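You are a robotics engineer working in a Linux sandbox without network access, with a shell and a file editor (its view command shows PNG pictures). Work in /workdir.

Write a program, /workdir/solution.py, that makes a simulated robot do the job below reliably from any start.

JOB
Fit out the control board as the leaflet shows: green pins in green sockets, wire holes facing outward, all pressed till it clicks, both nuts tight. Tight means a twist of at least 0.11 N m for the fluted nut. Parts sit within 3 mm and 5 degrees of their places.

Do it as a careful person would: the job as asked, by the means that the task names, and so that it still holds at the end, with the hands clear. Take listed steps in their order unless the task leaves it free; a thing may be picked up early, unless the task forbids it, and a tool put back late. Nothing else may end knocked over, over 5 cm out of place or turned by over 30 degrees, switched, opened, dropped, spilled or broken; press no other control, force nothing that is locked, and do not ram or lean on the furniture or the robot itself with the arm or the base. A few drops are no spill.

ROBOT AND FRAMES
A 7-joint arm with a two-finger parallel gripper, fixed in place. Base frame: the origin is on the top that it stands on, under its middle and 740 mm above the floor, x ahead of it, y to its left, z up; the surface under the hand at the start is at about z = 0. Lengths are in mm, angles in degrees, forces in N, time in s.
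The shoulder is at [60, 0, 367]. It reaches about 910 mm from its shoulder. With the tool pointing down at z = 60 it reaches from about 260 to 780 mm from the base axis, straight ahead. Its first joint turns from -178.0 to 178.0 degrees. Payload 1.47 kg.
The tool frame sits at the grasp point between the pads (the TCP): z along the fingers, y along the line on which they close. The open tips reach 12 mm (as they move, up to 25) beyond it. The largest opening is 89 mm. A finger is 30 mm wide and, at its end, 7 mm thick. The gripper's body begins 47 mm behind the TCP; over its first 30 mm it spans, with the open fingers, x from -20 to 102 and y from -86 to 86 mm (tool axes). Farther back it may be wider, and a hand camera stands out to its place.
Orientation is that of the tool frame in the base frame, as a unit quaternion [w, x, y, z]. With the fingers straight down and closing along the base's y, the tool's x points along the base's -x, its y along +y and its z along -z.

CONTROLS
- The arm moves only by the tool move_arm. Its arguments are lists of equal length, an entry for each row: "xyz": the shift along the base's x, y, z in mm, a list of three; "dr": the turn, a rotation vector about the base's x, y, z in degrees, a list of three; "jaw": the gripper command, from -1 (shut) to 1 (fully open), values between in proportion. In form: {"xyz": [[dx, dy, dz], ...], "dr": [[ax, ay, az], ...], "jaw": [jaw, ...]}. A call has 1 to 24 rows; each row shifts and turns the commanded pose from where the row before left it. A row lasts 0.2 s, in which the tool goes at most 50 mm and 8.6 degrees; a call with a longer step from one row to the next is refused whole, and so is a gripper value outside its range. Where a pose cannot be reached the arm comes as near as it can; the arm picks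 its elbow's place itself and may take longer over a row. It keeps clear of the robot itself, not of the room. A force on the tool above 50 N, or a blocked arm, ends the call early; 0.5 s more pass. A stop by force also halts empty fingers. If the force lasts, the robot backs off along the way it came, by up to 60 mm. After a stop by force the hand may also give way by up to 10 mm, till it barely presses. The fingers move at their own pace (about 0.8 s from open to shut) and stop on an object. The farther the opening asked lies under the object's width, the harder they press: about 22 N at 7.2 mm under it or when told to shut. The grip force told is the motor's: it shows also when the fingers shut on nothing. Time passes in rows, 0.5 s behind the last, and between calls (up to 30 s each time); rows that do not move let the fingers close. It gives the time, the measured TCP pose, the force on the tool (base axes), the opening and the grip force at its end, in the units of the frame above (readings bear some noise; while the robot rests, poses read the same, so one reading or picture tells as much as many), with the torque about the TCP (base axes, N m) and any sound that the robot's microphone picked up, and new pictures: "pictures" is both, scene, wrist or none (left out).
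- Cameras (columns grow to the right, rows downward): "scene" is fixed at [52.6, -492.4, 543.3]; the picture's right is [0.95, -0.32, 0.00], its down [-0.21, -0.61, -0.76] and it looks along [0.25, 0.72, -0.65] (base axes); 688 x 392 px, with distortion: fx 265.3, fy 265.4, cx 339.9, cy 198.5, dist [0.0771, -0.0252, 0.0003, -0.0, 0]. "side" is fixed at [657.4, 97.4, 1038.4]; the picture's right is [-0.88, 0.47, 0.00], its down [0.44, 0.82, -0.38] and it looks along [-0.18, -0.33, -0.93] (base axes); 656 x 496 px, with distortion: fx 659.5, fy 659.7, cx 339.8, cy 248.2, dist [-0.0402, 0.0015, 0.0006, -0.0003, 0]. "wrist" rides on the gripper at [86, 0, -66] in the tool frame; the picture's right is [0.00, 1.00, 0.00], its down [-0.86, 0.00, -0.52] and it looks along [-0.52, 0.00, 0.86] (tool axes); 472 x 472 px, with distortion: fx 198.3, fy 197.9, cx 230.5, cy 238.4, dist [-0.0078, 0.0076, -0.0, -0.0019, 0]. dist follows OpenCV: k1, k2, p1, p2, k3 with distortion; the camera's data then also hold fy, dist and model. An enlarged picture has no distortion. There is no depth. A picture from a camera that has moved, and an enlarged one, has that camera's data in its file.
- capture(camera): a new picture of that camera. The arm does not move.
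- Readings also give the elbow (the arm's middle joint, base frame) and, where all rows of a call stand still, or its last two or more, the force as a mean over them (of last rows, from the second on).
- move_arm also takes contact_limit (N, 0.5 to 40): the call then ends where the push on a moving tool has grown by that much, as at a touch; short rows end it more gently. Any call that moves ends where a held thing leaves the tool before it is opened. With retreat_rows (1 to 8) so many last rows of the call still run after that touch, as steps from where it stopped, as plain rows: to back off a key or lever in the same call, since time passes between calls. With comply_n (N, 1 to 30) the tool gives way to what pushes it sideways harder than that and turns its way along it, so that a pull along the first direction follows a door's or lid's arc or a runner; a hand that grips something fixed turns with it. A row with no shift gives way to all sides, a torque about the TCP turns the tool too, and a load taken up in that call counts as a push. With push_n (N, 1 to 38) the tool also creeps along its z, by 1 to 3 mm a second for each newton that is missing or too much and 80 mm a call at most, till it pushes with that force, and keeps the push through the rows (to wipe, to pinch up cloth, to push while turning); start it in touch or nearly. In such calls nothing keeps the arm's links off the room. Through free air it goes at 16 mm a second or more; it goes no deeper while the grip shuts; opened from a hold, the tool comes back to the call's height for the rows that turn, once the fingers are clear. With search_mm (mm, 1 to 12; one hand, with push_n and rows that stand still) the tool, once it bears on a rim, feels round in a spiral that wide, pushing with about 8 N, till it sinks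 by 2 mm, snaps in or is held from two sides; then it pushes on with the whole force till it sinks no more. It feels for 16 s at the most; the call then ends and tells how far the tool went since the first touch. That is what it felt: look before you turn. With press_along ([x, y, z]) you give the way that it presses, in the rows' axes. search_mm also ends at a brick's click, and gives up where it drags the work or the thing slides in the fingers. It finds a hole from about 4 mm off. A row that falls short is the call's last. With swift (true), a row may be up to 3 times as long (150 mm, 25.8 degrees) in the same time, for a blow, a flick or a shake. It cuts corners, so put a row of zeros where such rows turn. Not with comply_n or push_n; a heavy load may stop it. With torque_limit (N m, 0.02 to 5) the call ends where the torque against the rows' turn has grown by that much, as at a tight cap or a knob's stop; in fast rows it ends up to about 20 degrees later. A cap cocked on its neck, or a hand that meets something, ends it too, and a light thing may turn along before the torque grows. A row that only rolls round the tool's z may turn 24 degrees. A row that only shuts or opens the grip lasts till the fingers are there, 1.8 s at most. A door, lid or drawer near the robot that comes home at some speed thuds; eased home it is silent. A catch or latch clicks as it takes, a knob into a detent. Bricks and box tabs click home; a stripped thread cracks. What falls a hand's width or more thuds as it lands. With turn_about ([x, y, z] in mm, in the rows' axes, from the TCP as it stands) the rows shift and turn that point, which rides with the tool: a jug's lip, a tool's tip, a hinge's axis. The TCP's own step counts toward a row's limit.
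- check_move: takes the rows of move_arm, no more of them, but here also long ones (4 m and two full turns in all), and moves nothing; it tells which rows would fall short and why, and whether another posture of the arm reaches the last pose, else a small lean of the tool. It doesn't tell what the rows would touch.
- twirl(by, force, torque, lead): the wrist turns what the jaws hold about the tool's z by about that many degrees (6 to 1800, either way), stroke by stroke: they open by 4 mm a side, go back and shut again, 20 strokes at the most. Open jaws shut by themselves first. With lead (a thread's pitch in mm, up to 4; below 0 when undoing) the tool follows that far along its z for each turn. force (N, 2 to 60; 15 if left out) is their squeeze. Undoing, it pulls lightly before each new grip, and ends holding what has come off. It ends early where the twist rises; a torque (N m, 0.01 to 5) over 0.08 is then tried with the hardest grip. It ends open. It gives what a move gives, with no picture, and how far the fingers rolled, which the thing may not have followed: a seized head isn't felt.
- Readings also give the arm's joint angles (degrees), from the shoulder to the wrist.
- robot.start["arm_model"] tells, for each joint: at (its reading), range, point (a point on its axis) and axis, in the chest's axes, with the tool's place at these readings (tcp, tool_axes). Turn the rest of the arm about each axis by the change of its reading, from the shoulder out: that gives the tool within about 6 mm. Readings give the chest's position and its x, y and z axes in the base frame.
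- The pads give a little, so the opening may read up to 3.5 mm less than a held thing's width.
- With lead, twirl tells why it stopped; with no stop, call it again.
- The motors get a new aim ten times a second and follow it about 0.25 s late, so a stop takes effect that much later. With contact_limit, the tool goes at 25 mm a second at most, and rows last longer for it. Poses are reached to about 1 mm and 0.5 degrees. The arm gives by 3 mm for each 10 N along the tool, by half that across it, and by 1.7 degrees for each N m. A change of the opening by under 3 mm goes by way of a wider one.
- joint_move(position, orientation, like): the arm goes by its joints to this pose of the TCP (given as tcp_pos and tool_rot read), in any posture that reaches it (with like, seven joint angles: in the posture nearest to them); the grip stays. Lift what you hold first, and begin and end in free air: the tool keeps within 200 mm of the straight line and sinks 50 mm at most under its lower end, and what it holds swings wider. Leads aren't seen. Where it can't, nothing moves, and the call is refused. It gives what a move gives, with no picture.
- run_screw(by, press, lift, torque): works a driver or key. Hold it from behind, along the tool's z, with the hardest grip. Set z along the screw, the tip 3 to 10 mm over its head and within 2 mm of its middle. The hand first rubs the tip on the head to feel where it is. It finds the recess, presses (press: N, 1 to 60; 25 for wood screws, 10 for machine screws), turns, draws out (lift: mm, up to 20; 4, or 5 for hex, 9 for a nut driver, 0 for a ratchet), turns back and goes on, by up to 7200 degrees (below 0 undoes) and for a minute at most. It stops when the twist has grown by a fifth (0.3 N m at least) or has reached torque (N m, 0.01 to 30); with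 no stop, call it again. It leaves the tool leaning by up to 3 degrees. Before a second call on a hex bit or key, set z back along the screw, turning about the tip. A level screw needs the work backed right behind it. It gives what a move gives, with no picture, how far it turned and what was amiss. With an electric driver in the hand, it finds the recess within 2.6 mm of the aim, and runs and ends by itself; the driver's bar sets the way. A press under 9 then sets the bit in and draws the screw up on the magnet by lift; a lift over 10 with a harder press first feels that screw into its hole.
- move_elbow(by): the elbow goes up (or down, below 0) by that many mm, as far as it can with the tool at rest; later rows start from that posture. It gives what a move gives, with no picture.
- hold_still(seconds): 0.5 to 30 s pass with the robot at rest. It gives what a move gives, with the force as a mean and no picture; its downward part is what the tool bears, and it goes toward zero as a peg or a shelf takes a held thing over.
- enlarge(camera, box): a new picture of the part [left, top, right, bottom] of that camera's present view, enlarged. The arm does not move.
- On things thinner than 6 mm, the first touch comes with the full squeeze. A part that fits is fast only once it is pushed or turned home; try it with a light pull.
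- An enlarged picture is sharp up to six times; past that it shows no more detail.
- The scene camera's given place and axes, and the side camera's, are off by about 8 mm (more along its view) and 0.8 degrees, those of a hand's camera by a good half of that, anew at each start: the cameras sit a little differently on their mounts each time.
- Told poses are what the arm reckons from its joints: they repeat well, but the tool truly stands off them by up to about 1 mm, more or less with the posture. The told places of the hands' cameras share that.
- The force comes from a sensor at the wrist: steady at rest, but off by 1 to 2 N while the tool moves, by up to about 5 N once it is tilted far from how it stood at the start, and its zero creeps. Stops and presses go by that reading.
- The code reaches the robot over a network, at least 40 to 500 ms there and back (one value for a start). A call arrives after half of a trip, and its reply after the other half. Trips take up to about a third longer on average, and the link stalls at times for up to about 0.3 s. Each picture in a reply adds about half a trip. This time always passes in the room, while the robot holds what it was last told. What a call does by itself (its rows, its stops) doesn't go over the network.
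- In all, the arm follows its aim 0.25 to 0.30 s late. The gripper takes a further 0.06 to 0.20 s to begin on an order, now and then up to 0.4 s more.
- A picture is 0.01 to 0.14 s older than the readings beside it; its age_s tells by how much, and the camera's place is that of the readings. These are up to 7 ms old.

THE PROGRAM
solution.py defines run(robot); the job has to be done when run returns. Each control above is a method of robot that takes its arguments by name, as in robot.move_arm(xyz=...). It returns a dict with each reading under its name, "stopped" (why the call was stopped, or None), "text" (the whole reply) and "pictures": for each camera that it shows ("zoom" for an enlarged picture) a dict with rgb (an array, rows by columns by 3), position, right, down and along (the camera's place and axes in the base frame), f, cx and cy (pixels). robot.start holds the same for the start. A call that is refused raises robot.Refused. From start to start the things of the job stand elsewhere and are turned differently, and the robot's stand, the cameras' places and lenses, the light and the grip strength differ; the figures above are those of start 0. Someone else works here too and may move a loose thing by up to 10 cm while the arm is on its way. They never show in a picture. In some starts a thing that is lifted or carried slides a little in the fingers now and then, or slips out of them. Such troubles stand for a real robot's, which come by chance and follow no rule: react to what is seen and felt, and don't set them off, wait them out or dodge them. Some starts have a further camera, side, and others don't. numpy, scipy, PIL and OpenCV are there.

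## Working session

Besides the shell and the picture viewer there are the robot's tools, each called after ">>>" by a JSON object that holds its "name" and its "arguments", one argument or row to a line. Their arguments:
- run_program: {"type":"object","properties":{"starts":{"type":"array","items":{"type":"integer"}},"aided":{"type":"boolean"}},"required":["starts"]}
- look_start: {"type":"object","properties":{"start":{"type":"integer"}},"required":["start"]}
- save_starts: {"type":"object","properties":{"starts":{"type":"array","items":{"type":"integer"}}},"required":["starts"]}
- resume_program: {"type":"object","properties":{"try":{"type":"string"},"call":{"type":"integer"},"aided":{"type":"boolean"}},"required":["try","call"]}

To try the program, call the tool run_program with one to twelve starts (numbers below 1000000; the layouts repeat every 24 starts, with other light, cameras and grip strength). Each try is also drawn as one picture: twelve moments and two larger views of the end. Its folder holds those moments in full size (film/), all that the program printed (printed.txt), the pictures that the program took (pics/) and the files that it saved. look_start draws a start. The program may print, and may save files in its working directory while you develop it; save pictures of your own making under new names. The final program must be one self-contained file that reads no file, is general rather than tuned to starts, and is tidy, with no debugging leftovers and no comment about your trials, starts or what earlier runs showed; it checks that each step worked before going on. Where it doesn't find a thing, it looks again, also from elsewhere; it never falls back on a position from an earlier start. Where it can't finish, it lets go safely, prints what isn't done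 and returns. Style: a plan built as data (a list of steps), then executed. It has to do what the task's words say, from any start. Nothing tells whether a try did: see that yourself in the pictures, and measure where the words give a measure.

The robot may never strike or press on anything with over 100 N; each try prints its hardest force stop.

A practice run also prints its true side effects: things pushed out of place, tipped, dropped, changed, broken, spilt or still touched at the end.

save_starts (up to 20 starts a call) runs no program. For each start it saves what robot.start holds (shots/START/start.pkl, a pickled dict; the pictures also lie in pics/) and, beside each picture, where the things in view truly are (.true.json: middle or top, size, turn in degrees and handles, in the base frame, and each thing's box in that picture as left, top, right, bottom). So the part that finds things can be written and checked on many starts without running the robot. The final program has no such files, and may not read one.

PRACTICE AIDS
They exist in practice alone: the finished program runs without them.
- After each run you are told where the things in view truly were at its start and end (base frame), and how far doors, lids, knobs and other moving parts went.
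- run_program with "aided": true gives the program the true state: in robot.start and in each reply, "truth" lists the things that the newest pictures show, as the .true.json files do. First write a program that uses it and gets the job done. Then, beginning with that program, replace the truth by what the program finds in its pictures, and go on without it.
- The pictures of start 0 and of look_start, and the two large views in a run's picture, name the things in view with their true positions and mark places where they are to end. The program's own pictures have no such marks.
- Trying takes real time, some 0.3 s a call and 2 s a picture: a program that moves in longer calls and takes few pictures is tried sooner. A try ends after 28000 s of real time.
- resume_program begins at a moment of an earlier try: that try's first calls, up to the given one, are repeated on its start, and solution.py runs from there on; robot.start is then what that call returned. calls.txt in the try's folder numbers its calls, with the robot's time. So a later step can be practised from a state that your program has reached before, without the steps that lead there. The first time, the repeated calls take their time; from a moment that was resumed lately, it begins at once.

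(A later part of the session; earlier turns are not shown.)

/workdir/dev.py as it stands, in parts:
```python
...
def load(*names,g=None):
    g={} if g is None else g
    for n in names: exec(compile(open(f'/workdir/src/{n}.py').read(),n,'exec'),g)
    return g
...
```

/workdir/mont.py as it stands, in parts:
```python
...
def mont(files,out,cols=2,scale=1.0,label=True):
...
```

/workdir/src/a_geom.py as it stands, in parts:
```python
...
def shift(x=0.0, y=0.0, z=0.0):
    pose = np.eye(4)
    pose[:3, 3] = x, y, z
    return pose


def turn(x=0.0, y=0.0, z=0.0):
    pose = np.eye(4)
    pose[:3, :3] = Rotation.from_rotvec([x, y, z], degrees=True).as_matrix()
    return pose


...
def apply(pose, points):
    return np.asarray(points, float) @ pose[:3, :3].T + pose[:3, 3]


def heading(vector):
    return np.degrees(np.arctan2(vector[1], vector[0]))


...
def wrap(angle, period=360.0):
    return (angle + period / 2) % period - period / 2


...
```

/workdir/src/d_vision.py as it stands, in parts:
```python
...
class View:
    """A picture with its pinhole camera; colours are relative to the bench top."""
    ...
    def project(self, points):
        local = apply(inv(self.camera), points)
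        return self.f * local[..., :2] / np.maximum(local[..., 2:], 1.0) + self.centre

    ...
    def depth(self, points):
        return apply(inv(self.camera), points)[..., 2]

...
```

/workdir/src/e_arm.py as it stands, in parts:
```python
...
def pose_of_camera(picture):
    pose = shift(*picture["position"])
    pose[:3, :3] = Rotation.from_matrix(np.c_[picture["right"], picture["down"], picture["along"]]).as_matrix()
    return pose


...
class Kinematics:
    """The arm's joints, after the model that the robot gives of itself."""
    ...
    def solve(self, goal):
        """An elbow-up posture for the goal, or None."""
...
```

```bash
cd /workdir && cat src/d_vision.py src/e_arm.py dev.py lib.py mont.py
```

```text
# ---------------------------------------------------------------- pictures

class View:
    """A picture with its pinhole camera; colours are relative to the bench top."""

    def __init__(self, picture, camera, bench):
        self.camera, self.f, self.centre = camera, picture["f"], np.array([picture["cx"], picture["cy"]])
        self.image = cv2.GaussianBlur(picture["rgb"].astype(np.float32), (0, 0), 0.7) / bench.astype(np.float32) + 0.05
        self.size = np.array(self.image.shape[1::-1])

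    def project(self, points):
        local = apply(inv(self.camera), points)
        return self.f * local[..., :2] / np.maximum(local[..., 2:], 1.0) + self.centre

    def rays(self, pixels):
        return np.c_[(pixels - self.centre) / self.f, np.ones(len(pixels))] @ self.camera[:3, :3].T

    def on_level(self, pixels, height):
        rays = self.rays(pixels)
        return self.camera[:3, 3] + rays * (height - self.camera[2, 3]) / np.minimum(rays[:, 2:], -1e-3)

    def depth(self, points):
        return apply(inv(self.camera), points)[..., 2]

    def shows(self, pixels, margin=2):
        return ((pixels >= margin) & (pixels <= self.size - 1 - margin)).all(-1)

    def sample(self, pixels):
        pixels = pixels.astype(np.float32)
        return cv2.remap(self.image, pixels[..., 0], pixels[..., 1], cv2.INTER_LINEAR, borderMode=cv2.BORDER_REPLICATE)


def cast(scene, view, pixels):
    """Depth, colour, normal and index of what a scene of (body, pose) shows at the pixels."""
    count = len(pixels)
    depth, colour, normal, index = np.full(count, np.inf), np.zeros(count, int), np.tile(UP, (count, 1)), np.full(count, -1)
    world = view.rays(pixels)
    for k, (body, pose) in enumerate(scene):
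        origin, rays = apply(inv(pose), view.camera[:3, 3]), world @ pose[:3, :3]
        offsets = body.centres - origin
        near = (offsets @ rays.T / norm(rays, axis=1)) ** 2 > ((offsets ** 2).sum(1) - body.radii ** 2)[:, None]
        for solid, mask in zip(body.solids, near):
            which = np.flatnonzero(mask)
            if len(which):
                reach, facing = solid.hit(origin, rays[which])
                front = reach < depth[which]
                which = which[front]
                depth[which], colour[which], index[which] = reach[front], solid.colour, k
                normal[which] = facing[front] @ pose[:3, :3].T
    return depth, colour, normal, index


Edges = namedtuple("Edges", "segment part points pixels normals contrast")
SHADE_BLIND = np.eye(3) - 0.6 / 3


def visible_edges(body, pose, others, view, step=4.0):
    """Points along the body's visible edges, and the change of colour expected across each."""
    ends = view.project(apply(pose, body.ends))
    along = ends[:, 1] - ends[:, 0]
    length = norm(along, axis=1)
    counts = np.where(length > 1.5, np.clip(np.round(length / step), 1, 200), 0).astype(int)
    segment = np.repeat(np.arange(len(counts)), counts)
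    part = (np.arange(len(segment)) - (np.cumsum(counts) - counts)[segment] + 0.5) / counts[segment]
    points = body.ends[segment, 0] + part[:, None] * (body.ends[segment, 1] - body.ends[segment, 0])
    pixels = view.project(apply(pose, points))
    normals = along[segment] @ [[0, 1], [-1, 0]] / length[segment, None]
    edges = [a[view.shows(pixels, 4)] for a in (segment, part, points, pixels, normals)]
    points, pixels, normals = edges[2:]
    probes = np.concatenate([pixels + k * normals for k in (0, -0.4, 0.4, -2.0, 2.0)])
    depth, colour, facing, _ = [a.reshape(5, len(pixels), *a.shape[1:]) for a in cast([(body, pose)] + others, view, probes)]
    bent = (facing[1] * facing[2]).sum(1) < 0.5
    keep = (depth[0] > view.depth(apply(pose, points)) - 0.3) & ((colour[1] != colour[2]) | bent)
    keep &= (colour[3] == colour[1]) & (colour[4] == colour[2])
    keep &= ((facing[3] * facing[1]).sum(1) > 0.5) & ((facing[4] * facing[2]).sum(1) > 0.5) | (colour[1] != colour[2])
    contrast = (COLOUR_MEANS[colour[2]] - COLOUR_MEANS[colour[1]]) @ SHADE_BLIND
    return Edges(*[a[keep] for a in edges], contrast[keep])


def edge_response(view, edges, reach):
    """How much each place on the edges' normals looks like the expected edge."""
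    offsets = np.arange(-reach - 3, reach + 4)
    line = edges.pixels[:, None] + offsets[:, None] * edges.normals[:, None]
    tangent = (edges.normals @ [[0, 1], [-1, 0]])[:, None]
    profile = sum(view.sample(line + k * tangent) for k in (-1.2, 0, 1.2)) / 3
    change = (profile[:, 4:-2] - profile[:, 2:-4]) / ((profile[:, 6:] + profile[:, :-6] + profile[:, 3:-3]) / 3) @ SHADE_BLIND
    size = norm(edges.contrast, axis=1)
    aligned = (change * edges.contrast[:, None]).sum(2) / np.maximum(size, 1e-6)[:, None]
    return np.maximum(np.where(size[:, None] > 0.25, aligned, 0.7 * norm(change, axis=2)), 0)


def edge_peaks(response, expected, spread):
    """The offset and the weight of the best peak near the expected offset on each line."""
    reach = response.shape[1] // 2
    left, mid, right = response[:, :-2], response[:, 1:-1], response[:, 2:]
    place = np.arange(1 - reach, reach) + 0.5 * (left - right) / np.minimum(left - 2 * mid + right, -1e-6)
    strength = np.where((mid >= left) & (mid > right), mid ** 2 / (mid ** 2 + 0.07 ** 2), 0)
    best = (strength * np.sqrt(mid) * np.exp(-0.5 * ((place - expected[:, None]) / spread) ** 2)).argmax(1)
    rows = np.arange(len(best))
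    return np.clip(place[rows, best], -reach, reach), strength[rows, best]


Fit = namedtuple("Fit", "pose quality information")


def fit_pose(body, pose, view, leeway, others=(), reaches=(12, 6, 4), axes=None, step=4.0):
    """Moves a body till its edges lie on the picture's.

    leeway: how far it may shift along and turn about the given axes (the base's if left out).
    """
    frame = np.eye(4)
    frame[:3, :3] = np.eye(3) if axes is None else axes[:3, :3]
    frame[:3, 3] = apply(pose, body.middle)
    local, moved, prior = inv(frame) @ pose, np.zeros(6), np.diag(np.array(leeway, float) ** -2)
    for reach in reaches:
        pose = frame @ motion(moved) @ local
        edges = visible_edges(body, pose, list(others), view, step)
        if len(edges.points) < 12:
            return Fit(pose, 0.0, np.zeros((6, 6)))
        response = edge_response(view, edges, reach)
        nudged = [view.project(apply(frame @ motion(moved + 0.01 * unit) @ local, edges.points)) for unit in np.eye(6)]
        slope = np.stack([((p - edges.pixels) * edges.normals).sum(1) / 0.01 for p in nudged], 1)
        change = np.zeros(6)
        for spread in np.geomspace(reach, max(1.5, reach / 4), 6):
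            found, strength = edge_peaks(response, slope @ change, spread)
            weight = strength / (1 + (2.5 * (found - slope @ change) / spread) ** 2) ** 2
            information = 0.15 * (slope.T * weight) @ slope
            change = np.linalg.solve(information + prior, 0.15 * (slope.T * weight) @ found - prior @ moved)
        moved = moved + change
    tolerance = max(1.0, 0.22 * view.f / view.depth(frame[:3, 3]))
    quality = np.mean(strength * np.exp(-0.5 * ((found - slope @ change) / tolerance) ** 2))
    return Fit(frame @ motion(moved) @ local, quality, information)


# ---------------------------------------------------------------- the arm

def pose_of_reading(reading):
    w, x, y, z = reading["tool_rot"]
    pose = shift(*reading["tcp_pos"])
    pose[:3, :3] = Rotation.from_quat([x, y, z, w]).as_matrix()
    return pose


def pose_of_camera(picture):
    pose = shift(*picture["position"])
    pose[:3, :3] = Rotation.from_matrix(np.c_[picture["right"], picture["down"], picture["along"]]).as_matrix()
    return pose


def jaw_for(opening):
    return float(np.clip(2 * opening / FULL_OPENING - 1, -1, 1))


class Kinematics:
    """The arm's joints, after the model that the robot gives of itself."""

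    def __init__(self, start):
        model, chest = start["arm_model"], np.array(start["chest position"])
        self.at, self.range = np.array(model["at"]), np.array(model["range"])
        self.points, self.axes = np.array(model["point"]) + chest, np.array(model["axis"])
        self.tool = shift(*(model["tcp"] + chest))
        self.tool[:3, :3] = Rotation.from_matrix(np.transpose(model["tool_axes"])).as_matrix()
        self.foot = self.points[0] * [1, 1, 0]

    def forward(self, joints):
        """The tool's pose, and a point on each joint's axis and its direction."""
        turns = Rotation.from_rotvec(self.axes * (joints - self.at)[:, None], degrees=True).as_matrix()
        pose, points, axes = np.eye(4), [], []
        for rotation, point, axis in zip(turns, self.points, self.axes):
            points.append(apply(pose, point))
            axes.append(pose[:3, :3] @ axis)
            pose[:3, 3] += pose[:3, :3] @ (point - rotation @ point)
            pose[:3, :3] = pose[:3, :3] @ rotation
        return pose @ self.tool, np.array(points), np.array(axes)

    def refine(self, goal, joints, margin=6.0):
        """Joint angles near the given ones that put the tool at the goal, or None."""
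        low, high = self.range[:, 0] + margin, self.range[:, 1] - margin
        low[3] = 14.0
        for _ in range(40):
            pose, points, axes = self.forward(joints)
            error = np.r_[goal[:3, 3] - pose[:3, 3], 4 * six_of(goal @ inv(pose))[3:]]
            if norm(error) < 0.3:
                return joints
            slope = np.r_[np.radians(np.cross(axes, pose[:3, 3] - points)).T, 4 * axes.T]
            for _ in range(2):
                change = slope.T @ np.linalg.solve(slope @ slope.T + 0.02 * np.eye(6), error)
                slope = slope * ~((joints <= low) & (change < 0) | (joints >= high) & (change > 0))
            joints = np.clip(joints + change * min(1, 25 / max(np.abs(change).max(), 1e-9)), low, high)
        return None

    def solve(self, goal):
        """An elbow-up posture for the goal, or None."""
        wrist = apply(goal, [0, 0, -247]) - self.foot
        if norm(wrist - self.points[0] * UP) > 730:
            return None
        swing = heading(wrist)
        bend = np.interp(norm(wrist[:2]), [200, 500, 720], [160, 120, 50])
        for roll, pitch in ((0, 45), (0, -45), (80, 45), (-80, 45)):
            joints = np.array([swing, (150 - bend) * 0.6 + 10, 0, bend, roll, pitch, 0.0])
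            local = inv(self.forward(joints)[0]) @ goal
            joints[6] = np.clip(heading(local[:2, 0] + [local[1, 1], -local[0, 1]]), -165, 165)
            joints = self.refine(goal, joints)
            if joints is not None and abs(joints[2]) < 70:
                return joints
        return None


import pickle,numpy as np,cv2
np.set_printoptions(suppress=True,linewidth=160,precision=2)
from mont import mont
def load(*names,g=None):
    g={} if g is None else g
    for n in names: exec(compile(open(f'/workdir/src/{n}.py').read(),n,'exec'),g)
    return g
def told(p):
    M=np.c_[p['right'],p['down'],p['along']]; u,s,v=np.linalg.svd(M); T=np.eye(4); T[:3,:3]=u@v; T[:3,3]=p['position']; return T
def overlay(g,view,rgb,scene,which=None,S=2,crop=None):
    im=cv2.resize((255*(rgb[:,:,::-1]/255.)**0.75).astype(np.uint8),None,fx=S,fy=S,interpolation=cv2.INTER_CUBIC)
    for k in (range(len(scene)) if which is None else which):
        b,p=scene[k]
        e=g['visible_edges'](b,p,[s for i,s in enumerate(scene) if i!=k],view,step=3)
        for u,c in zip(e.pixels,e.contrast):
            cv2.circle(im,tuple(np.round((u+0.5)*S-0.5).astype(int)),0 if S<2 else 1,(0,255,255) if np.abs(c).sum()>0 else (255,255,0),-1)
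    if crop:
        b,p=scene[0]; u=view.project(g['apply'](p,b.points))*S; c=(u.min(0)+u.max(0))/2; h=(u.max(0)-u.min(0)).max()*0.6
        im=cv2.warpAffine(im,np.array([[2*h/crop,0,c[0]-h],[0,2*h/crop,c[1]-h]]),(crop,crop),flags=cv2.INTER_LINEAR|cv2.WARP_INVERSE_MAP)
    return im
import numpy as np, cv2, pickle
from scipy.spatial.transform import Rotation as Rot
def q2R(q): return Rot.from_quat([q[1],q[2],q[3],q[0]]).as_matrix()
def R2q(R):
    q=Rot.from_matrix(R).as_quat(); return [float(q[3]),float(q[0]),float(q[1]),float(q[2])]
def Rz(a): return Rot.from_euler('z',a,degrees=True).as_matrix()
def Ry(a): return Rot.from_euler('y',a,degrees=True).as_matrix()
def Rx(a): return Rot.from_euler('x',a,degrees=True).as_matrix()
DOWN=np.diag([-1.,1,-1])
def down(yaw,pitch=0): return Rz(yaw)@Ry(pitch)@DOWN
class Arm:
    def __init__(s,robot):
        s.r=robot; s.last=robot.start; s.jaw=1.0
    @property
    def p(s): return np.array(s.last['tcp_pos'],float)
    @property
    def R(s): return q2R(s.last['tool_rot'])
    def show(s,tag=''):
        l=s.last
        print(tag,'t',l['time'],'p',l['tcp_pos'],'q',l['tool_rot'],'F',l['contact_force'],'M',l['moment'],'w',l['gripper_width'],l['gripper_force'],'j',l['joint angles'],l['stopped'],l.get('sound',''))
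    def goto(s,p,R=None,jaw=None,step=45,**kw):
        if jaw is not None: s.jaw=jaw
        R=s.R if R is None else R
        d=np.array(p,float)-s.p; w=Rot.from_matrix(R@s.R.T).as_rotvec(degrees=True)
        n=int(max(1,np.ceil(np.linalg.norm(d)/step),np.ceil(np.linalg.norm(w)/8)))
        k=n
        while k>0:
            m=min(k,24); k-=m
            s.last=s.r.move_arm(xyz=[list(map(float,d/n))]*m,dr=[list(map(float,w/n))]*m,jaw=[s.jaw]*m,**kw)
            if s.last['stopped']: break
        return s.last
    def grip(s,jaw):
        s.jaw=jaw
        s.last=s.r.move_arm(xyz=[[0,0,0]],dr=[[0,0,0]],jaw=[jaw]); return s.last
def project(pic,P):
    d=np.atleast_2d(P)-np.array(pic['position']); z=d@np.array(pic['along'])
    return np.c_[pic['cx']+pic['f']*(d@np.array(pic['right']))/z,pic['cy']+pic.get('fy',pic['f'])*(d@np.array(pic['down']))/z]
CAM=np.array([86.,0,-66])
def fk(model,j):
    R=np.eye(3); t=np.zeros(3)
    for a,p,d in zip(model['axis'],model['point'],np.array(j)-np.array(model['at'])):
        a=np.array(a)/np.linalg.norm(a); p=np.array(p)+[0,0,367]
        Q=Rot.from_rotvec(a*np.radians(d)).as_matrix()
        t=R@(p-Q@p)+t; R=R@Q
    return R@(np.array(model['tcp'])+[0,0,367])+t, R@np.array(model['tool_axes']).T
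def wristcam(a):
    R=a.R
    return dict(position=a.p+R@CAM,right=R@[0,1,0],down=R@[-0.8557,0,-0.5174],along=R@[-0.5174,0,0.8557],f=198.3,cx=230.5,cy=238.4)
def zoom(a,P,half,tag=None):
    c=wristcam(a); u=project(c,P)[0]
    z=(np.array(P)-c['position'])@c['along']; w=max(39.5,half*198.3/z)
    u=np.clip(u,w,472-w)
    r=a.r.enlarge(camera='wrist',box=[float(u[0]-w),float(u[1]-w),float(u[0]+w),float(u[1]+w)])
    pic=r['pictures']['zoom']; pic['tcp']=a.p; pic['R']=a.R; pic['tag']=tag; pic['joints']=a.last['joint angles']; pic['width']=a.last['gripper_width']
    return pic
def full(a,tag=None):
    pic=a.r.capture(camera='wrist')['pictures']['wrist']; pic['tcp']=a.p; pic['R']=a.R; pic['tag']=tag; pic['joints']=a.last['joint angles']; pic['width']=a.last['gripper_width']
    return pic
def sidezoom(a,P,half,cam='side'):
    c=a.r.start['pictures'][cam]; u=project(c,P)[0]; z=(np.array(P)-c['position'])@c['along']; w=half*c['f']/z
    return a.r.enlarge(camera=cam,box=[float(u[0]-w),float(u[1]-w),float(u[0]+w),float(u[1]+w)])['pictures']['zoom']
import sys, cv2, numpy as np
def mont(files,out,cols=2,scale=1.0,label=True):
    ims=[cv2.imread(f) if isinstance(f,str) else f for f in files]
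    ims=[cv2.resize(i,None,fx=scale,fy=scale,interpolation=cv2.INTER_AREA if scale<1 else cv2.INTER_CUBIC) for i in ims]
    h=max(i.shape[0] for i in ims); w=max(i.shape[1] for i in ims)
    rows=(len(ims)+cols-1)//cols
    M=np.zeros((rows*h,cols*w,3),np.uint8)
    for k,i in enumerate(ims):
        r,c=divmod(k,cols); M[r*h:r*h+i.shape[0],c*w:c*w+i.shape[1]]=i
        if label and isinstance(files[k],str):
            p=files[k].split('/'); t=(p[-3] if len(p)>2 else '')+'/'+p[-1][:-4]
            cv2.putText(M,t,(c*w+3,r*h+12),0,0.4,(0,255,255),1)
    cv2.imwrite(out,M)
if __name__=='__main__':
    mont(sys.argv[4:],sys.argv[1],int(sys.argv[2]),float(sys.argv[3]))
```

View /workdir/start0/pics/000_side.png

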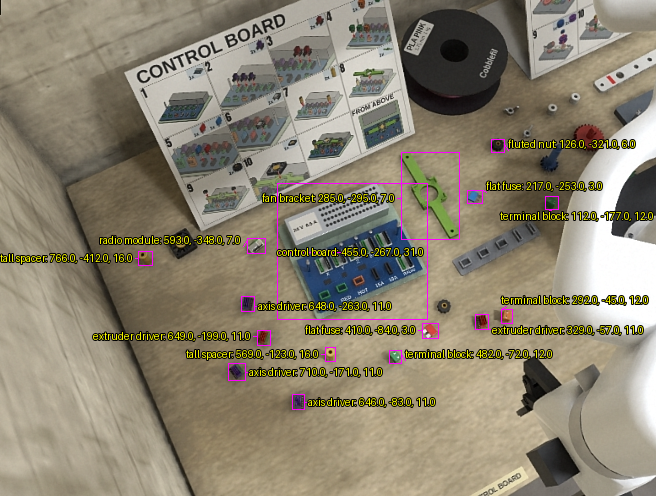

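```bash
cd /workdir && python3 - <<'E'
import json,glob,pickle,numpy as np
for s in range(12):
    st=pickle.load(open(f'shots/{s}/start.pkl','rb'))
    f=glob.glob(f'shots/{s}/pics/*side.true.json')[0]
    t=json.load(open(f))
    if s==0: print(t if not isinstance(t,dict) else t.keys())
    print(s, st['tcp_pos'], st['tool_rot'])
E
ls shots/0 shots/0/pics; python3 mont.py tmp/sides.png 3 0.75 $(for s in 0 1 2 3 4 5 6 7 8 9 10 11; do ls shots/$s/pics/*side.png; done)
```

```text
dict_keys(['time_s', 'things'])
0 [440.9, 141.3, 345.9] [0.0, 0.0, 1.0, 0.0]
1 [366.3, -270.4, 267.8] [0.0, 0.0, 1.0, 0.0]
2 [220.1, 294.1, 265.0] [0.0, 0.0, 1.0, 0.0]
3 [196.0, -377.3, 342.4] [0.0, 0.0, 1.0, 0.0]
4 [437.3, -151.7, 330.6] [0.0, 0.0, 1.0, 0.0]
5 [430.4, 55.5, 312.0] [0.0, 0.002, 1.0, 0.0]
6 [102.8, -451.9, 282.5] [0.0, -0.001, 1.0, 0.0]
7 [439.7, -133.4, 303.9] [-0.001, 0.0, 1.0, -0.001]
8 [330.7, -404.1, 339.3] [0.0, 0.0, 1.0, 0.0]
9 [415.4, -204.6, 349.0] [0.0, 0.0, 1.0, 0.0]
10 [185.1, -423.6, 319.7] [0.0, 0.0, 1.0, 0.0]
11 [352.9, -232.2, 273.4] [0.001, -0.001, 1.0, -0.001]
shots/0:
pics
start.pkl

shots/0/pics:
000_scene.json
000_scene.png
000_scene.true.json
000_side.json
000_side.png
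000_side.true.json
000_wrist.json
000_wrist.png
000_wrist.true.json
```

View /workdir/tmp/sides.png

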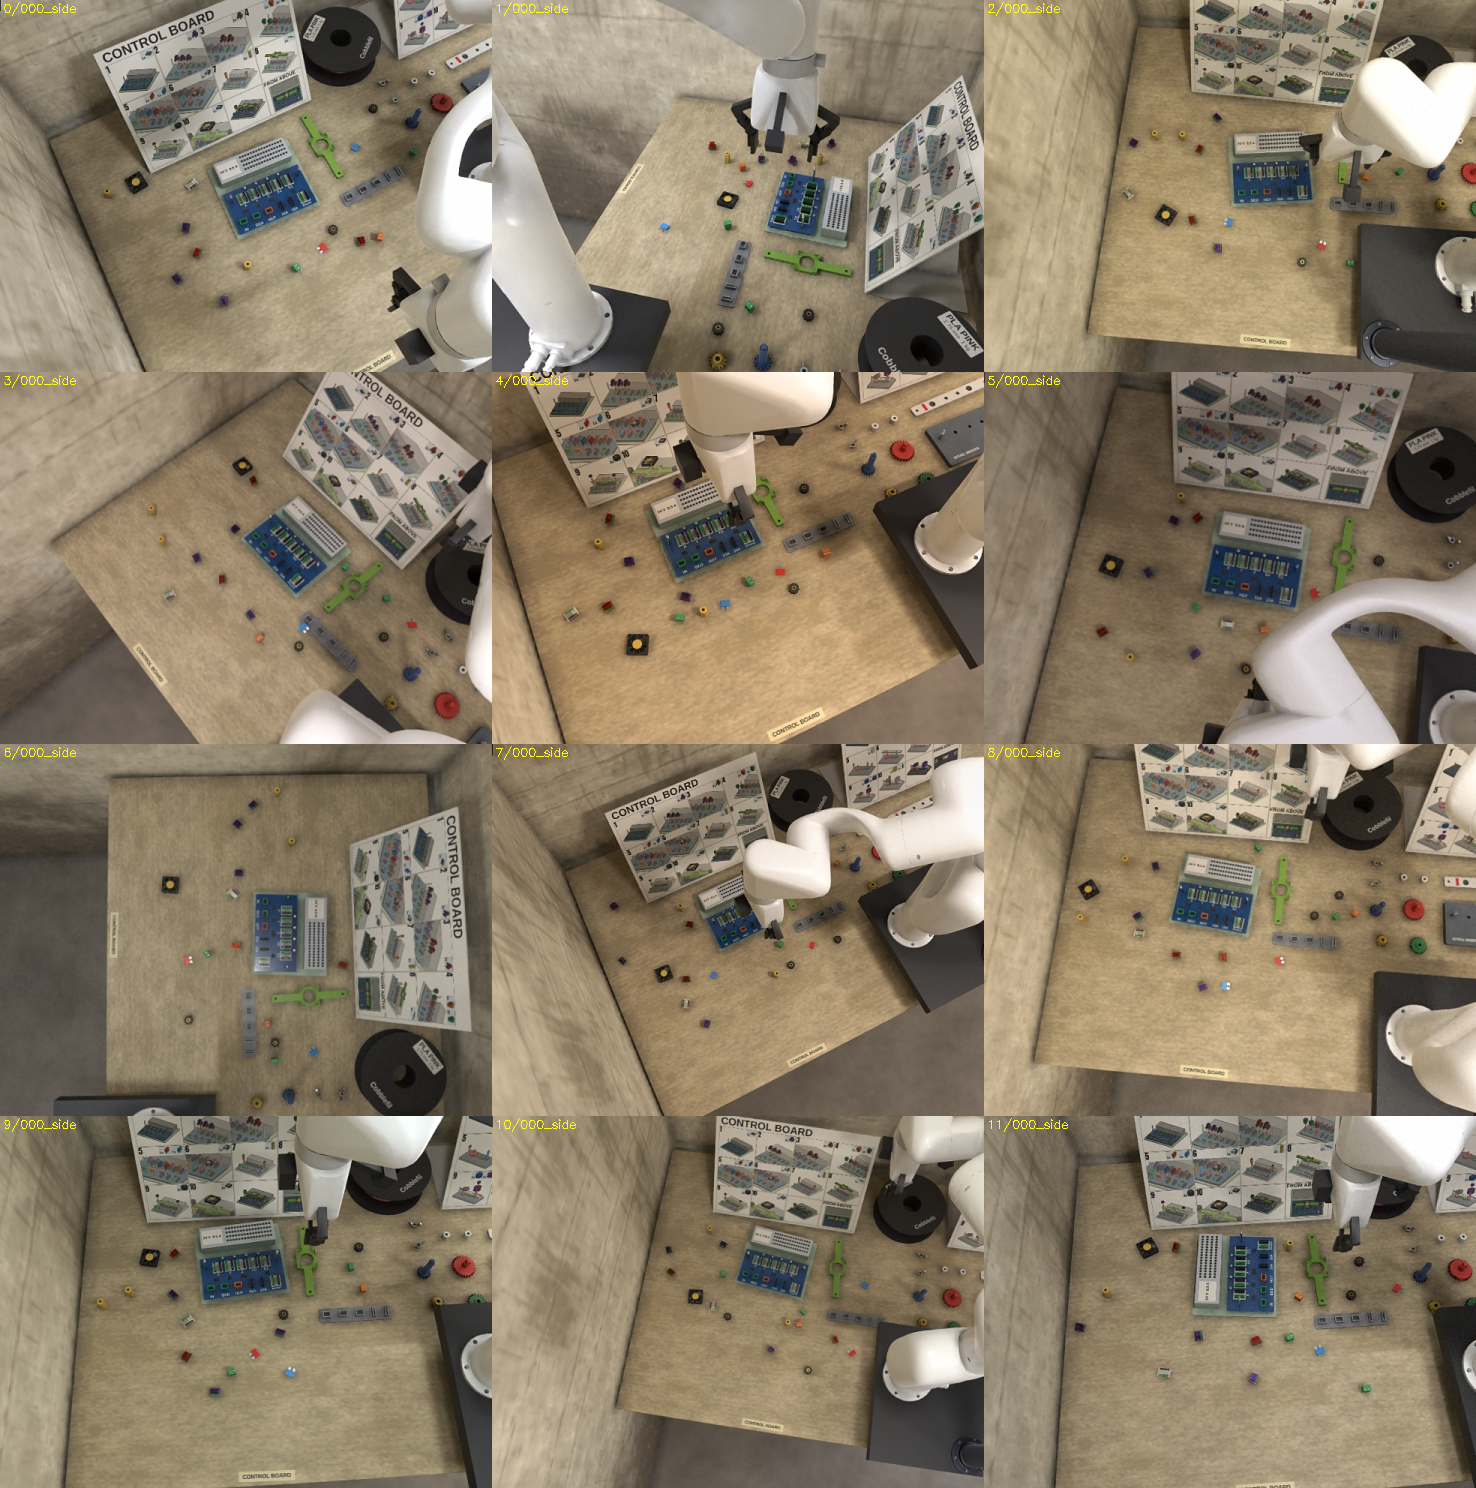

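```bash
cd /workdir && python3 - <<'E'
import json,glob,pickle,numpy as np
for s in range(12):
    things={}
    for f in glob.glob(f'shots/{s}/pics/*.true.json'):
        for t in json.load(open(f))['things']:
            things[(t['name'],tuple(t['centre']))]=t
    B=[t for t in things.values() if t['name']=='control board'][0]
    az=lambda c: np.degrees(np.arctan2(c[1],c[0]-60))
    a0=az(B['centre'])
    L=sorted([(round((az(t['centre'])-a0+180)%360-180),round(np.hypot(t['centre'][0]-60,t['centre'][1])),t['name'][:6]) for t in things.values()])
    print(s,'board',B['centre'],B['yaw'],'az',round(a0),'start az',round(az(pickle.load(open(f'shots/{s}/start.pkl','rb'))['tcp_pos'])),len(L))
    print('   ',' '.join(f'{n}({a},{r})' for a,r,n in L))
print(B)
E
```

```text
0 board [455.0, -267.0, 31.0] 176.0 az -34 start az 20 16
    fluted(-44,328) termin(-40,184) flat f(-24,298) fan br(-19,371) contro(0,477) radio (1,637) tall s(4,817) axis d(10,644) extrud(15,622) axis d(19,672) tall s(20,524) flat f(21,360) extrud(22,275) termin(23,236) termin(24,428) axis d(26,592)
1 board [497.0, -333.0, 31.0] 177.0 az -37 start az -41 16
    fluted(-28,226) termin(-22,291) fan br(-14,440) contro(0,549) tall s(8,688) axis d(10,770) termin(12,369) axis d(13,645) radio (14,723) flat f(18,514) axis d(19,606) termin(22,548) extrud(24,658) tall s(27,561) flat f(33,304) extrud(33,600)
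2 board [278.0, 411.0, 31.0] -83.0 az 62 start az 61 16
    fluted(-50,324) termin(-38,253) fan br(-23,369) termin(-21,280) axis d(-4,651) contro(0,465) extrud(4,639) tall s(4,692) tall s(6,752) axis d(9,797) radio (18,758) flat f(19,285) flat f(19,509) extrud(20,590) axis d(26,521) termin(27,220)
3 board [450.0, -263.0, 31.0] 180.0 az -34 start az -70 16
    flat f(-43,342) termin(-31,362) fan br(-19,371) termin(-15,411) contro(0,470) flat f(2,269) fluted(7,231) extrud(7,664) axis d(15,547) axis d(22,336) termin(24,278) extrud(24,443) axis d(27,521) tall s(29,687) tall s(32,603) radio (39,489)
4 board [450.0, -263.0, 31.0] 180.0 az -34 start az -22 16
    fluted(-25,304) fan br(-16,379) axis d(-10,555) contro(0,470) extrud(1,671) termin(5,214) tall s(7,677) axis d(9,614) flat f(13,308) termin(16,372) axis d(18,501) extrud(18,655) radio (18,727) flat f(22,428) tall s(23,471) termin(23,519)
5 board [461.0, -259.0, 31.0] 179.0 az -33 start az 9 16
    fan br(-20,371) flat f(-5,345) contro(0,477) extrud(1,632) tall s(1,684) axis d(4,666) flat f(15,188) termin(15,385) axis d(15,646) termin(16,331) termin(17,526) radio (18,455) fluted(27,390) axis d(27,495) extrud(27,685) tall s(31,612)
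6 board [494.0, -307.0, 31.0] 178.0 az -35 start az -85 16
    flat f(-31,387) termin(-27,297) fan br(-16,450) extrud(-15,558) termin(-13,333) contro(0,532) tall s(10,727) extrud(12,442) tall s(15,831) radio (17,559) axis d(18,613) axis d(19,786) fluted(20,242) termin(20,403) axis d(21,730) flat f(26,380)
7 board [436.0, -273.0, 31.0] -180.0 az -36 start az -19 16
    termin(-44,282) termin(-30,336) fan br(-17,371) contro(0,465) tall s(2,625) axis d(3,819) extrud(6,594) termin(14,340) flat f(15,248) axis d(15,777) flat f(21,536) extrud(21,609) fluted(24,321) tall s(27,369) radio (27,624) axis d(34,591)
8 board [513.0, -300.0, 31.0] 174.0 az -34 start az -56 16
    termin(-35,300) fluted(-32,358) termin(-26,311) termin(-17,560) fan br(-15,439) contro(0,543) axis d(3,712) tall s(5,777) flat f(6,322) extrud(14,445) axis d(14,677) radio (17,656) tall s(18,799) extrud(19,550) flat f(22,416) axis d(25,468)
9 board [530.0, -293.0, 31.0] -175.0 az -32 start az -30 16
    termin(-18,345) termin(-14,291) fan br(-10,433) contro(0,554) extrud(4,699) fluted(9,415) axis d(13,662) tall s(14,755) axis d(15,411) radio (17,612) tall s(17,804) flat f(22,458) extrud(24,600) flat f(27,379) termin(28,501) axis d(32,536)
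10 board [426.0, -285.0, 31.0] 173.0 az -38 start az -74 16
    flat f(-30,279) fan br(-19,352) contro(0,464) tall s(6,670) axis d(7,613) termin(9,311) extrud(12,197) flat f(13,140) termin(14,558) termin(16,302) axis d(16,733) tall s(18,331) extrud(20,693) radio (24,539) fluted(25,490) axis d(32,347)
11 board [524.0, -280.0, 31.0] -96.0 az -31 start az -38 16
    flat f(-33,246) fan br(-14,399) tall s(-14,477) fluted(-13,303) termin(-1,394) contro(0,542) extrud(0,692) termin(13,383) tall s(13,785) flat f(14,317) extrud(15,450) axis d(17,569) axis d(19,820) radio (25,629) axis d(26,446) termin(31,223)
{'name': 'control board', 'centre': [524.0, -280.0, 31.0], 'size': [200.0, 180.0, 62.0], 'yaw': -96.0, 'tilt': 0, 'foot_top_z': [0.0, 62.0], 'box': [386, 122, 451, 170]}
```

```bash
cd /workdir && cat > collect.py <<'E'
from dev import *
globals().update(load('a_geom','b_colour','b_shape','c_models','d_vision','e_arm'))
def run(robot):
    kin=Kinematics(robot.start); st={'last':robot.start}; out=[]
    truth=robot.start['truth']
    def jm(T):
        j=kin.solve(T); q=Rotation.from_matrix(T[:3,:3]).as_quat()
        if j is None: print('no ik',T[:3,3]); return False
        try: st['last']=robot.joint_move(position=T[:3,3].tolist(),orientation=[q[3],q[0],q[1],q[2]],like=j.tolist())
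        except robot.Refused as e: print('refused',e); return False
        st['last']=robot.move_arm(xyz=[[0,0,0]],dr=[[0,0,0]],jaw=[st.get('jaw',1)]); return True
    def keep(p,tag): p.update(tag=tag,last={k:v for k,v in st['last'].items() if k not in('pictures','truth')}); out.append(p); return p
    def full(tag): return keep(robot.capture(camera='wrist')['pictures']['wrist'],tag)
    def zoom(box,tag): return keep(robot.enlarge(camera='wrist',box=[float(b) for b in box])['pictures']['zoom'],tag)
    def at(p,P,half,tag):
        v=View(p,pose_of_camera(p),np.ones(3)); u=v.project(np.array(P,float)); w=min(230,max(39.5,half*v.f/v.depth(np.array(P,float)))); u=np.clip(u,w,472-w)
        return zoom([u[0]-w,u[1]-w,u[0]+w,u[1]+w],tag)
    B=[t for t in truth if t['name']=='control board'][0]; az0=heading(np.array(B['centre'])-kin.foot)
    done=set(); st['jaw']=1
    for da in (-50,-25,0,25,50):
        for e in (-3.5,3.5):
            T=shift(*kin.foot)@turn(z=az0+da+e)@shift(450,0,340)@turn(z=180)@turn(y=25)@TOOL_DOWN
            jm(T); p=full(('stereo',da,e))
        zoom([118,20,354,256],('outer',da))
        for k,t in enumerate(truth):
            c=np.array(t['centre'])-kin.foot
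            if k not in done and t is not B and norm(c[:2])>430 and (wrap(heading(c)-az0-da-3.5)<13 or da==50):
                done.add(k); at(p,t['centre'],max(t['size'])*0.6,('part',t))
    for da in (45,15,-15,-45):
        for e in (4,-4):
            T=shift(*kin.foot)@turn(z=az0+da+e)@shift(370,0,320)@turn(z=180)@TOOL_DOWN
            jm(T); p=full(('stereo2',da,e))
        zoom([118,60,354,296],('inner',da))
        for k,t in enumerate(truth):
            c=np.array(t['centre'])-kin.foot
            if k not in done and t is not B and (wrap(heading(c)-az0-da+4)>-15 or da==-45):
                done.add(k); at(p,t['centre'],max(t['size'])*0.6,('part',t))
    C=apply(shift(*B['centre'][:2])@turn(z=B['yaw']),[0,-15,16])
    for yaw,pitch in ((180,30),(250,0),(180,0),(110,0)):
        R=turn(z=az0+yaw)@turn(y=pitch)@TOOL_DOWN; d=apply(R,[-0.55,0,0.835]); T=shift(*(C-d*(280 if pitch else 300)-apply(R,[86,0,-66])))@R
        if jm(T): p=at(full(('cal',yaw)),C,100,('board',yaw))
    T=shift(*kin.foot)@turn(z=az0+25)@shift(400,0,140)@turn(z=180)@TOOL_DOWN
    for jaw in (0,-0.5):
        st['jaw']=jaw; jm(T); p=full(('f',jaw)); at(p,apply(T,[8,0,10]),42 if jaw==0 else 30,('fingers',jaw))
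    pickle.dump((out,truth,{k:v for k,v in robot.start.items() if k!='pictures'}),open('data.pkl','wb'))
E
python3 - <<'E'
import sys; sys.path.insert(0,'/workdir')
from dev import *
globals().update(load('a_geom','b_colour','b_shape','c_models','d_vision','e_arm'))
st=pickle.load(open('/workdir/shots/0/start.pkl','rb')); kin=Kinematics(st)
for T in (shift(*kin.foot)@turn(z=-30)@shift(450,0,340)@turn(z=180)@turn(y=25)@TOOL_DOWN, shift(*kin.foot)@turn(z=-30)@shift(370,0,320)@turn(z=180)@TOOL_DOWN):
    print(kin.solve(T), T[:3,:3].T, apply(T,[86,0,-66]))
C=np.array([455,-250,16.])
for yaw,pitch in ((180,30),(250,0),(180,0),(110,0)):
    R=turn(z=-34+yaw)@turn(y=pitch)@TOOL_DOWN; d=apply(R,[-0.55,0,0.835]); T=shift(*(C-d*(280 if pitch else 300)-apply(R,[86,0,-66])))@R
    print(T[:3,3],apply(T,[86,0,-66]),kin.solve(T))
E
cat solution.py
```

```text
[-30.01 -19.78  -0.   144.07  -0.01  30.71   0.  ] [[ 0.78 -0.45  0.42]
 [-0.5  -0.87  0.  ]
 [ 0.37 -0.21 -0.91]] [ 493.26 -250.22  436.16]
[-30.01 -18.67  -0.   137.05  -0.    61.61   0.  ] [[ 0.87 -0.5  -0.  ]
 [-0.5  -0.87  0.  ]
 [-0.    0.   -1.  ]] [ 455.11 -228.2   386.  ]
[ 434.27 -236.01  195.32] [ 468.65 -259.21  295.48] [ -0.67   1.78 -20.51 153.76  50.4   -7.54 -38.69]
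[ 518.91 -203.56  200.5 ] [ 588.49 -153.02  266.5 ] [-23.9   15.56  -0.   119.58  -0.01  44.84 -59.89]
[ 520.49 -294.18  200.5 ] [ 591.79 -342.27  266.5 ] [-32.56  22.9   -0.01 108.66  -0.01  48.42   1.44]
[ 435.89 -326.65  200.5 ] [ 415.08 -410.1   266.5 ] [-40.99  14.9   -0.01 120.54  -0.01  44.55  63.01]
import sys; sys.path.insert(0,'/workdir')
from collect import run
```

>>> {"name": "run_program", "arguments": {
  "starts": [0],
  "aided": true
}}

```text
start 0: the program ran to its end; ended at 67 s after 102 calls; force stops 0; side effects: none; picture: runs/009_start0/film.png
truly, at the start (base frame, mm): control board middle [455.0, -267.0, 31.0], turned 176.0 degrees; tall spacer middle [569.0, -123.0, 16.0], turned 70.0 degrees; tall spacer middle [766.0, -412.0, 16.0], turned -148.0 degrees; fan bracket middle [285.0, -295.0, 7.0], turned -92.0 degrees; axis driver middle [648.0, -263.0, 11.0], turned 144.0 degrees; axis driver middle [646.0, -83.0, 11.0], turned 150.0 degrees; axis driver middle [710.0, -171.0, 11.0], turned 11.0 degrees; extruder driver middle [649.0, -199.0, 11.0], turned -46.0 degrees; extruder driver middle [329.0, -57.0, 11.0], turned -19.0 degrees; radio module middle [593.0, -348.0, 7.0], turned 104.0 degrees; terminal block middle [112.0, -177.0, 12.0], turned -62.0 degrees; terminal block middle [482.0, -72.0, 12.0], turned 101.0 degrees; terminal block middle [292.0, -45.0, 12.0], turned -133.0 degrees; flat fuse middle [217.0, -253.0, 3.0], turned -57.0 degrees; flat fuse middle [410.0, -84.0, 3.0], turned -171.0 degrees; fluted nut middle [126.0, -321.0, 6.0], turned -53.0 degrees
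truly, at the end (base frame, mm): control board middle [455.0, -267.0, 31.0], turned 176.0 degrees; tall spacer middle [569.0, -123.0, 16.0], turned 70.0 degrees; tall spacer middle [766.0, -412.0, 16.0], turned -148.0 degrees; fan bracket middle [285.0, -295.0, 7.0], turned -92.0 degrees; axis driver middle [648.0, -263.0, 11.0], turned 144.0 degrees; axis driver middle [646.0, -83.0, 11.0], turned 150.0 degrees; axis driver middle [710.0, -171.0, 11.0], turned 11.0 degrees; extruder driver middle [649.0, -199.0, 11.0], turned -46.0 degrees; extruder driver middle [329.0, -57.0, 11.0], turned -19.0 degrees; radio module middle [593.0, -348.0, 7.0], turned 104.0 degrees; terminal block middle [112.0, -177.0, 12.0], turned -62.0 degrees; terminal block middle [482.0, -72.0, 12.0], turned 101.0 degrees; terminal block middle [292.0, -45.0, 12.0], turned -133.0 degrees; flat fuse middle [217.0, -253.0, 3.0], turned -57.0 degrees; flat fuse middle [410.0, -84.0, 3.0], turned -171.0 degrees; fluted nut middle [126.0, -321.0, 6.0], turned -53.0 degrees
```

```bash
cd /workdir && cat runs/009_start0/printed.txt | head; python3 - <<'E'
import pickle,cv2
from mont import mont
out,truth,st=pickle.load(open('runs/009_start0/data.pkl','rb'))
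ims=[p['rgb'][:,:,::-1].copy() for p in out if p['tag'][0] in('stereo','stereo2') and p['tag'][2]>0]+[p['rgb'][:,:,::-1].copy() for p in out if p['tag'][0] in('outer','inner')][2:8:2]
mont(ims,'tmp/a.png',4,0.9)
E
```

```text
(no output)
```

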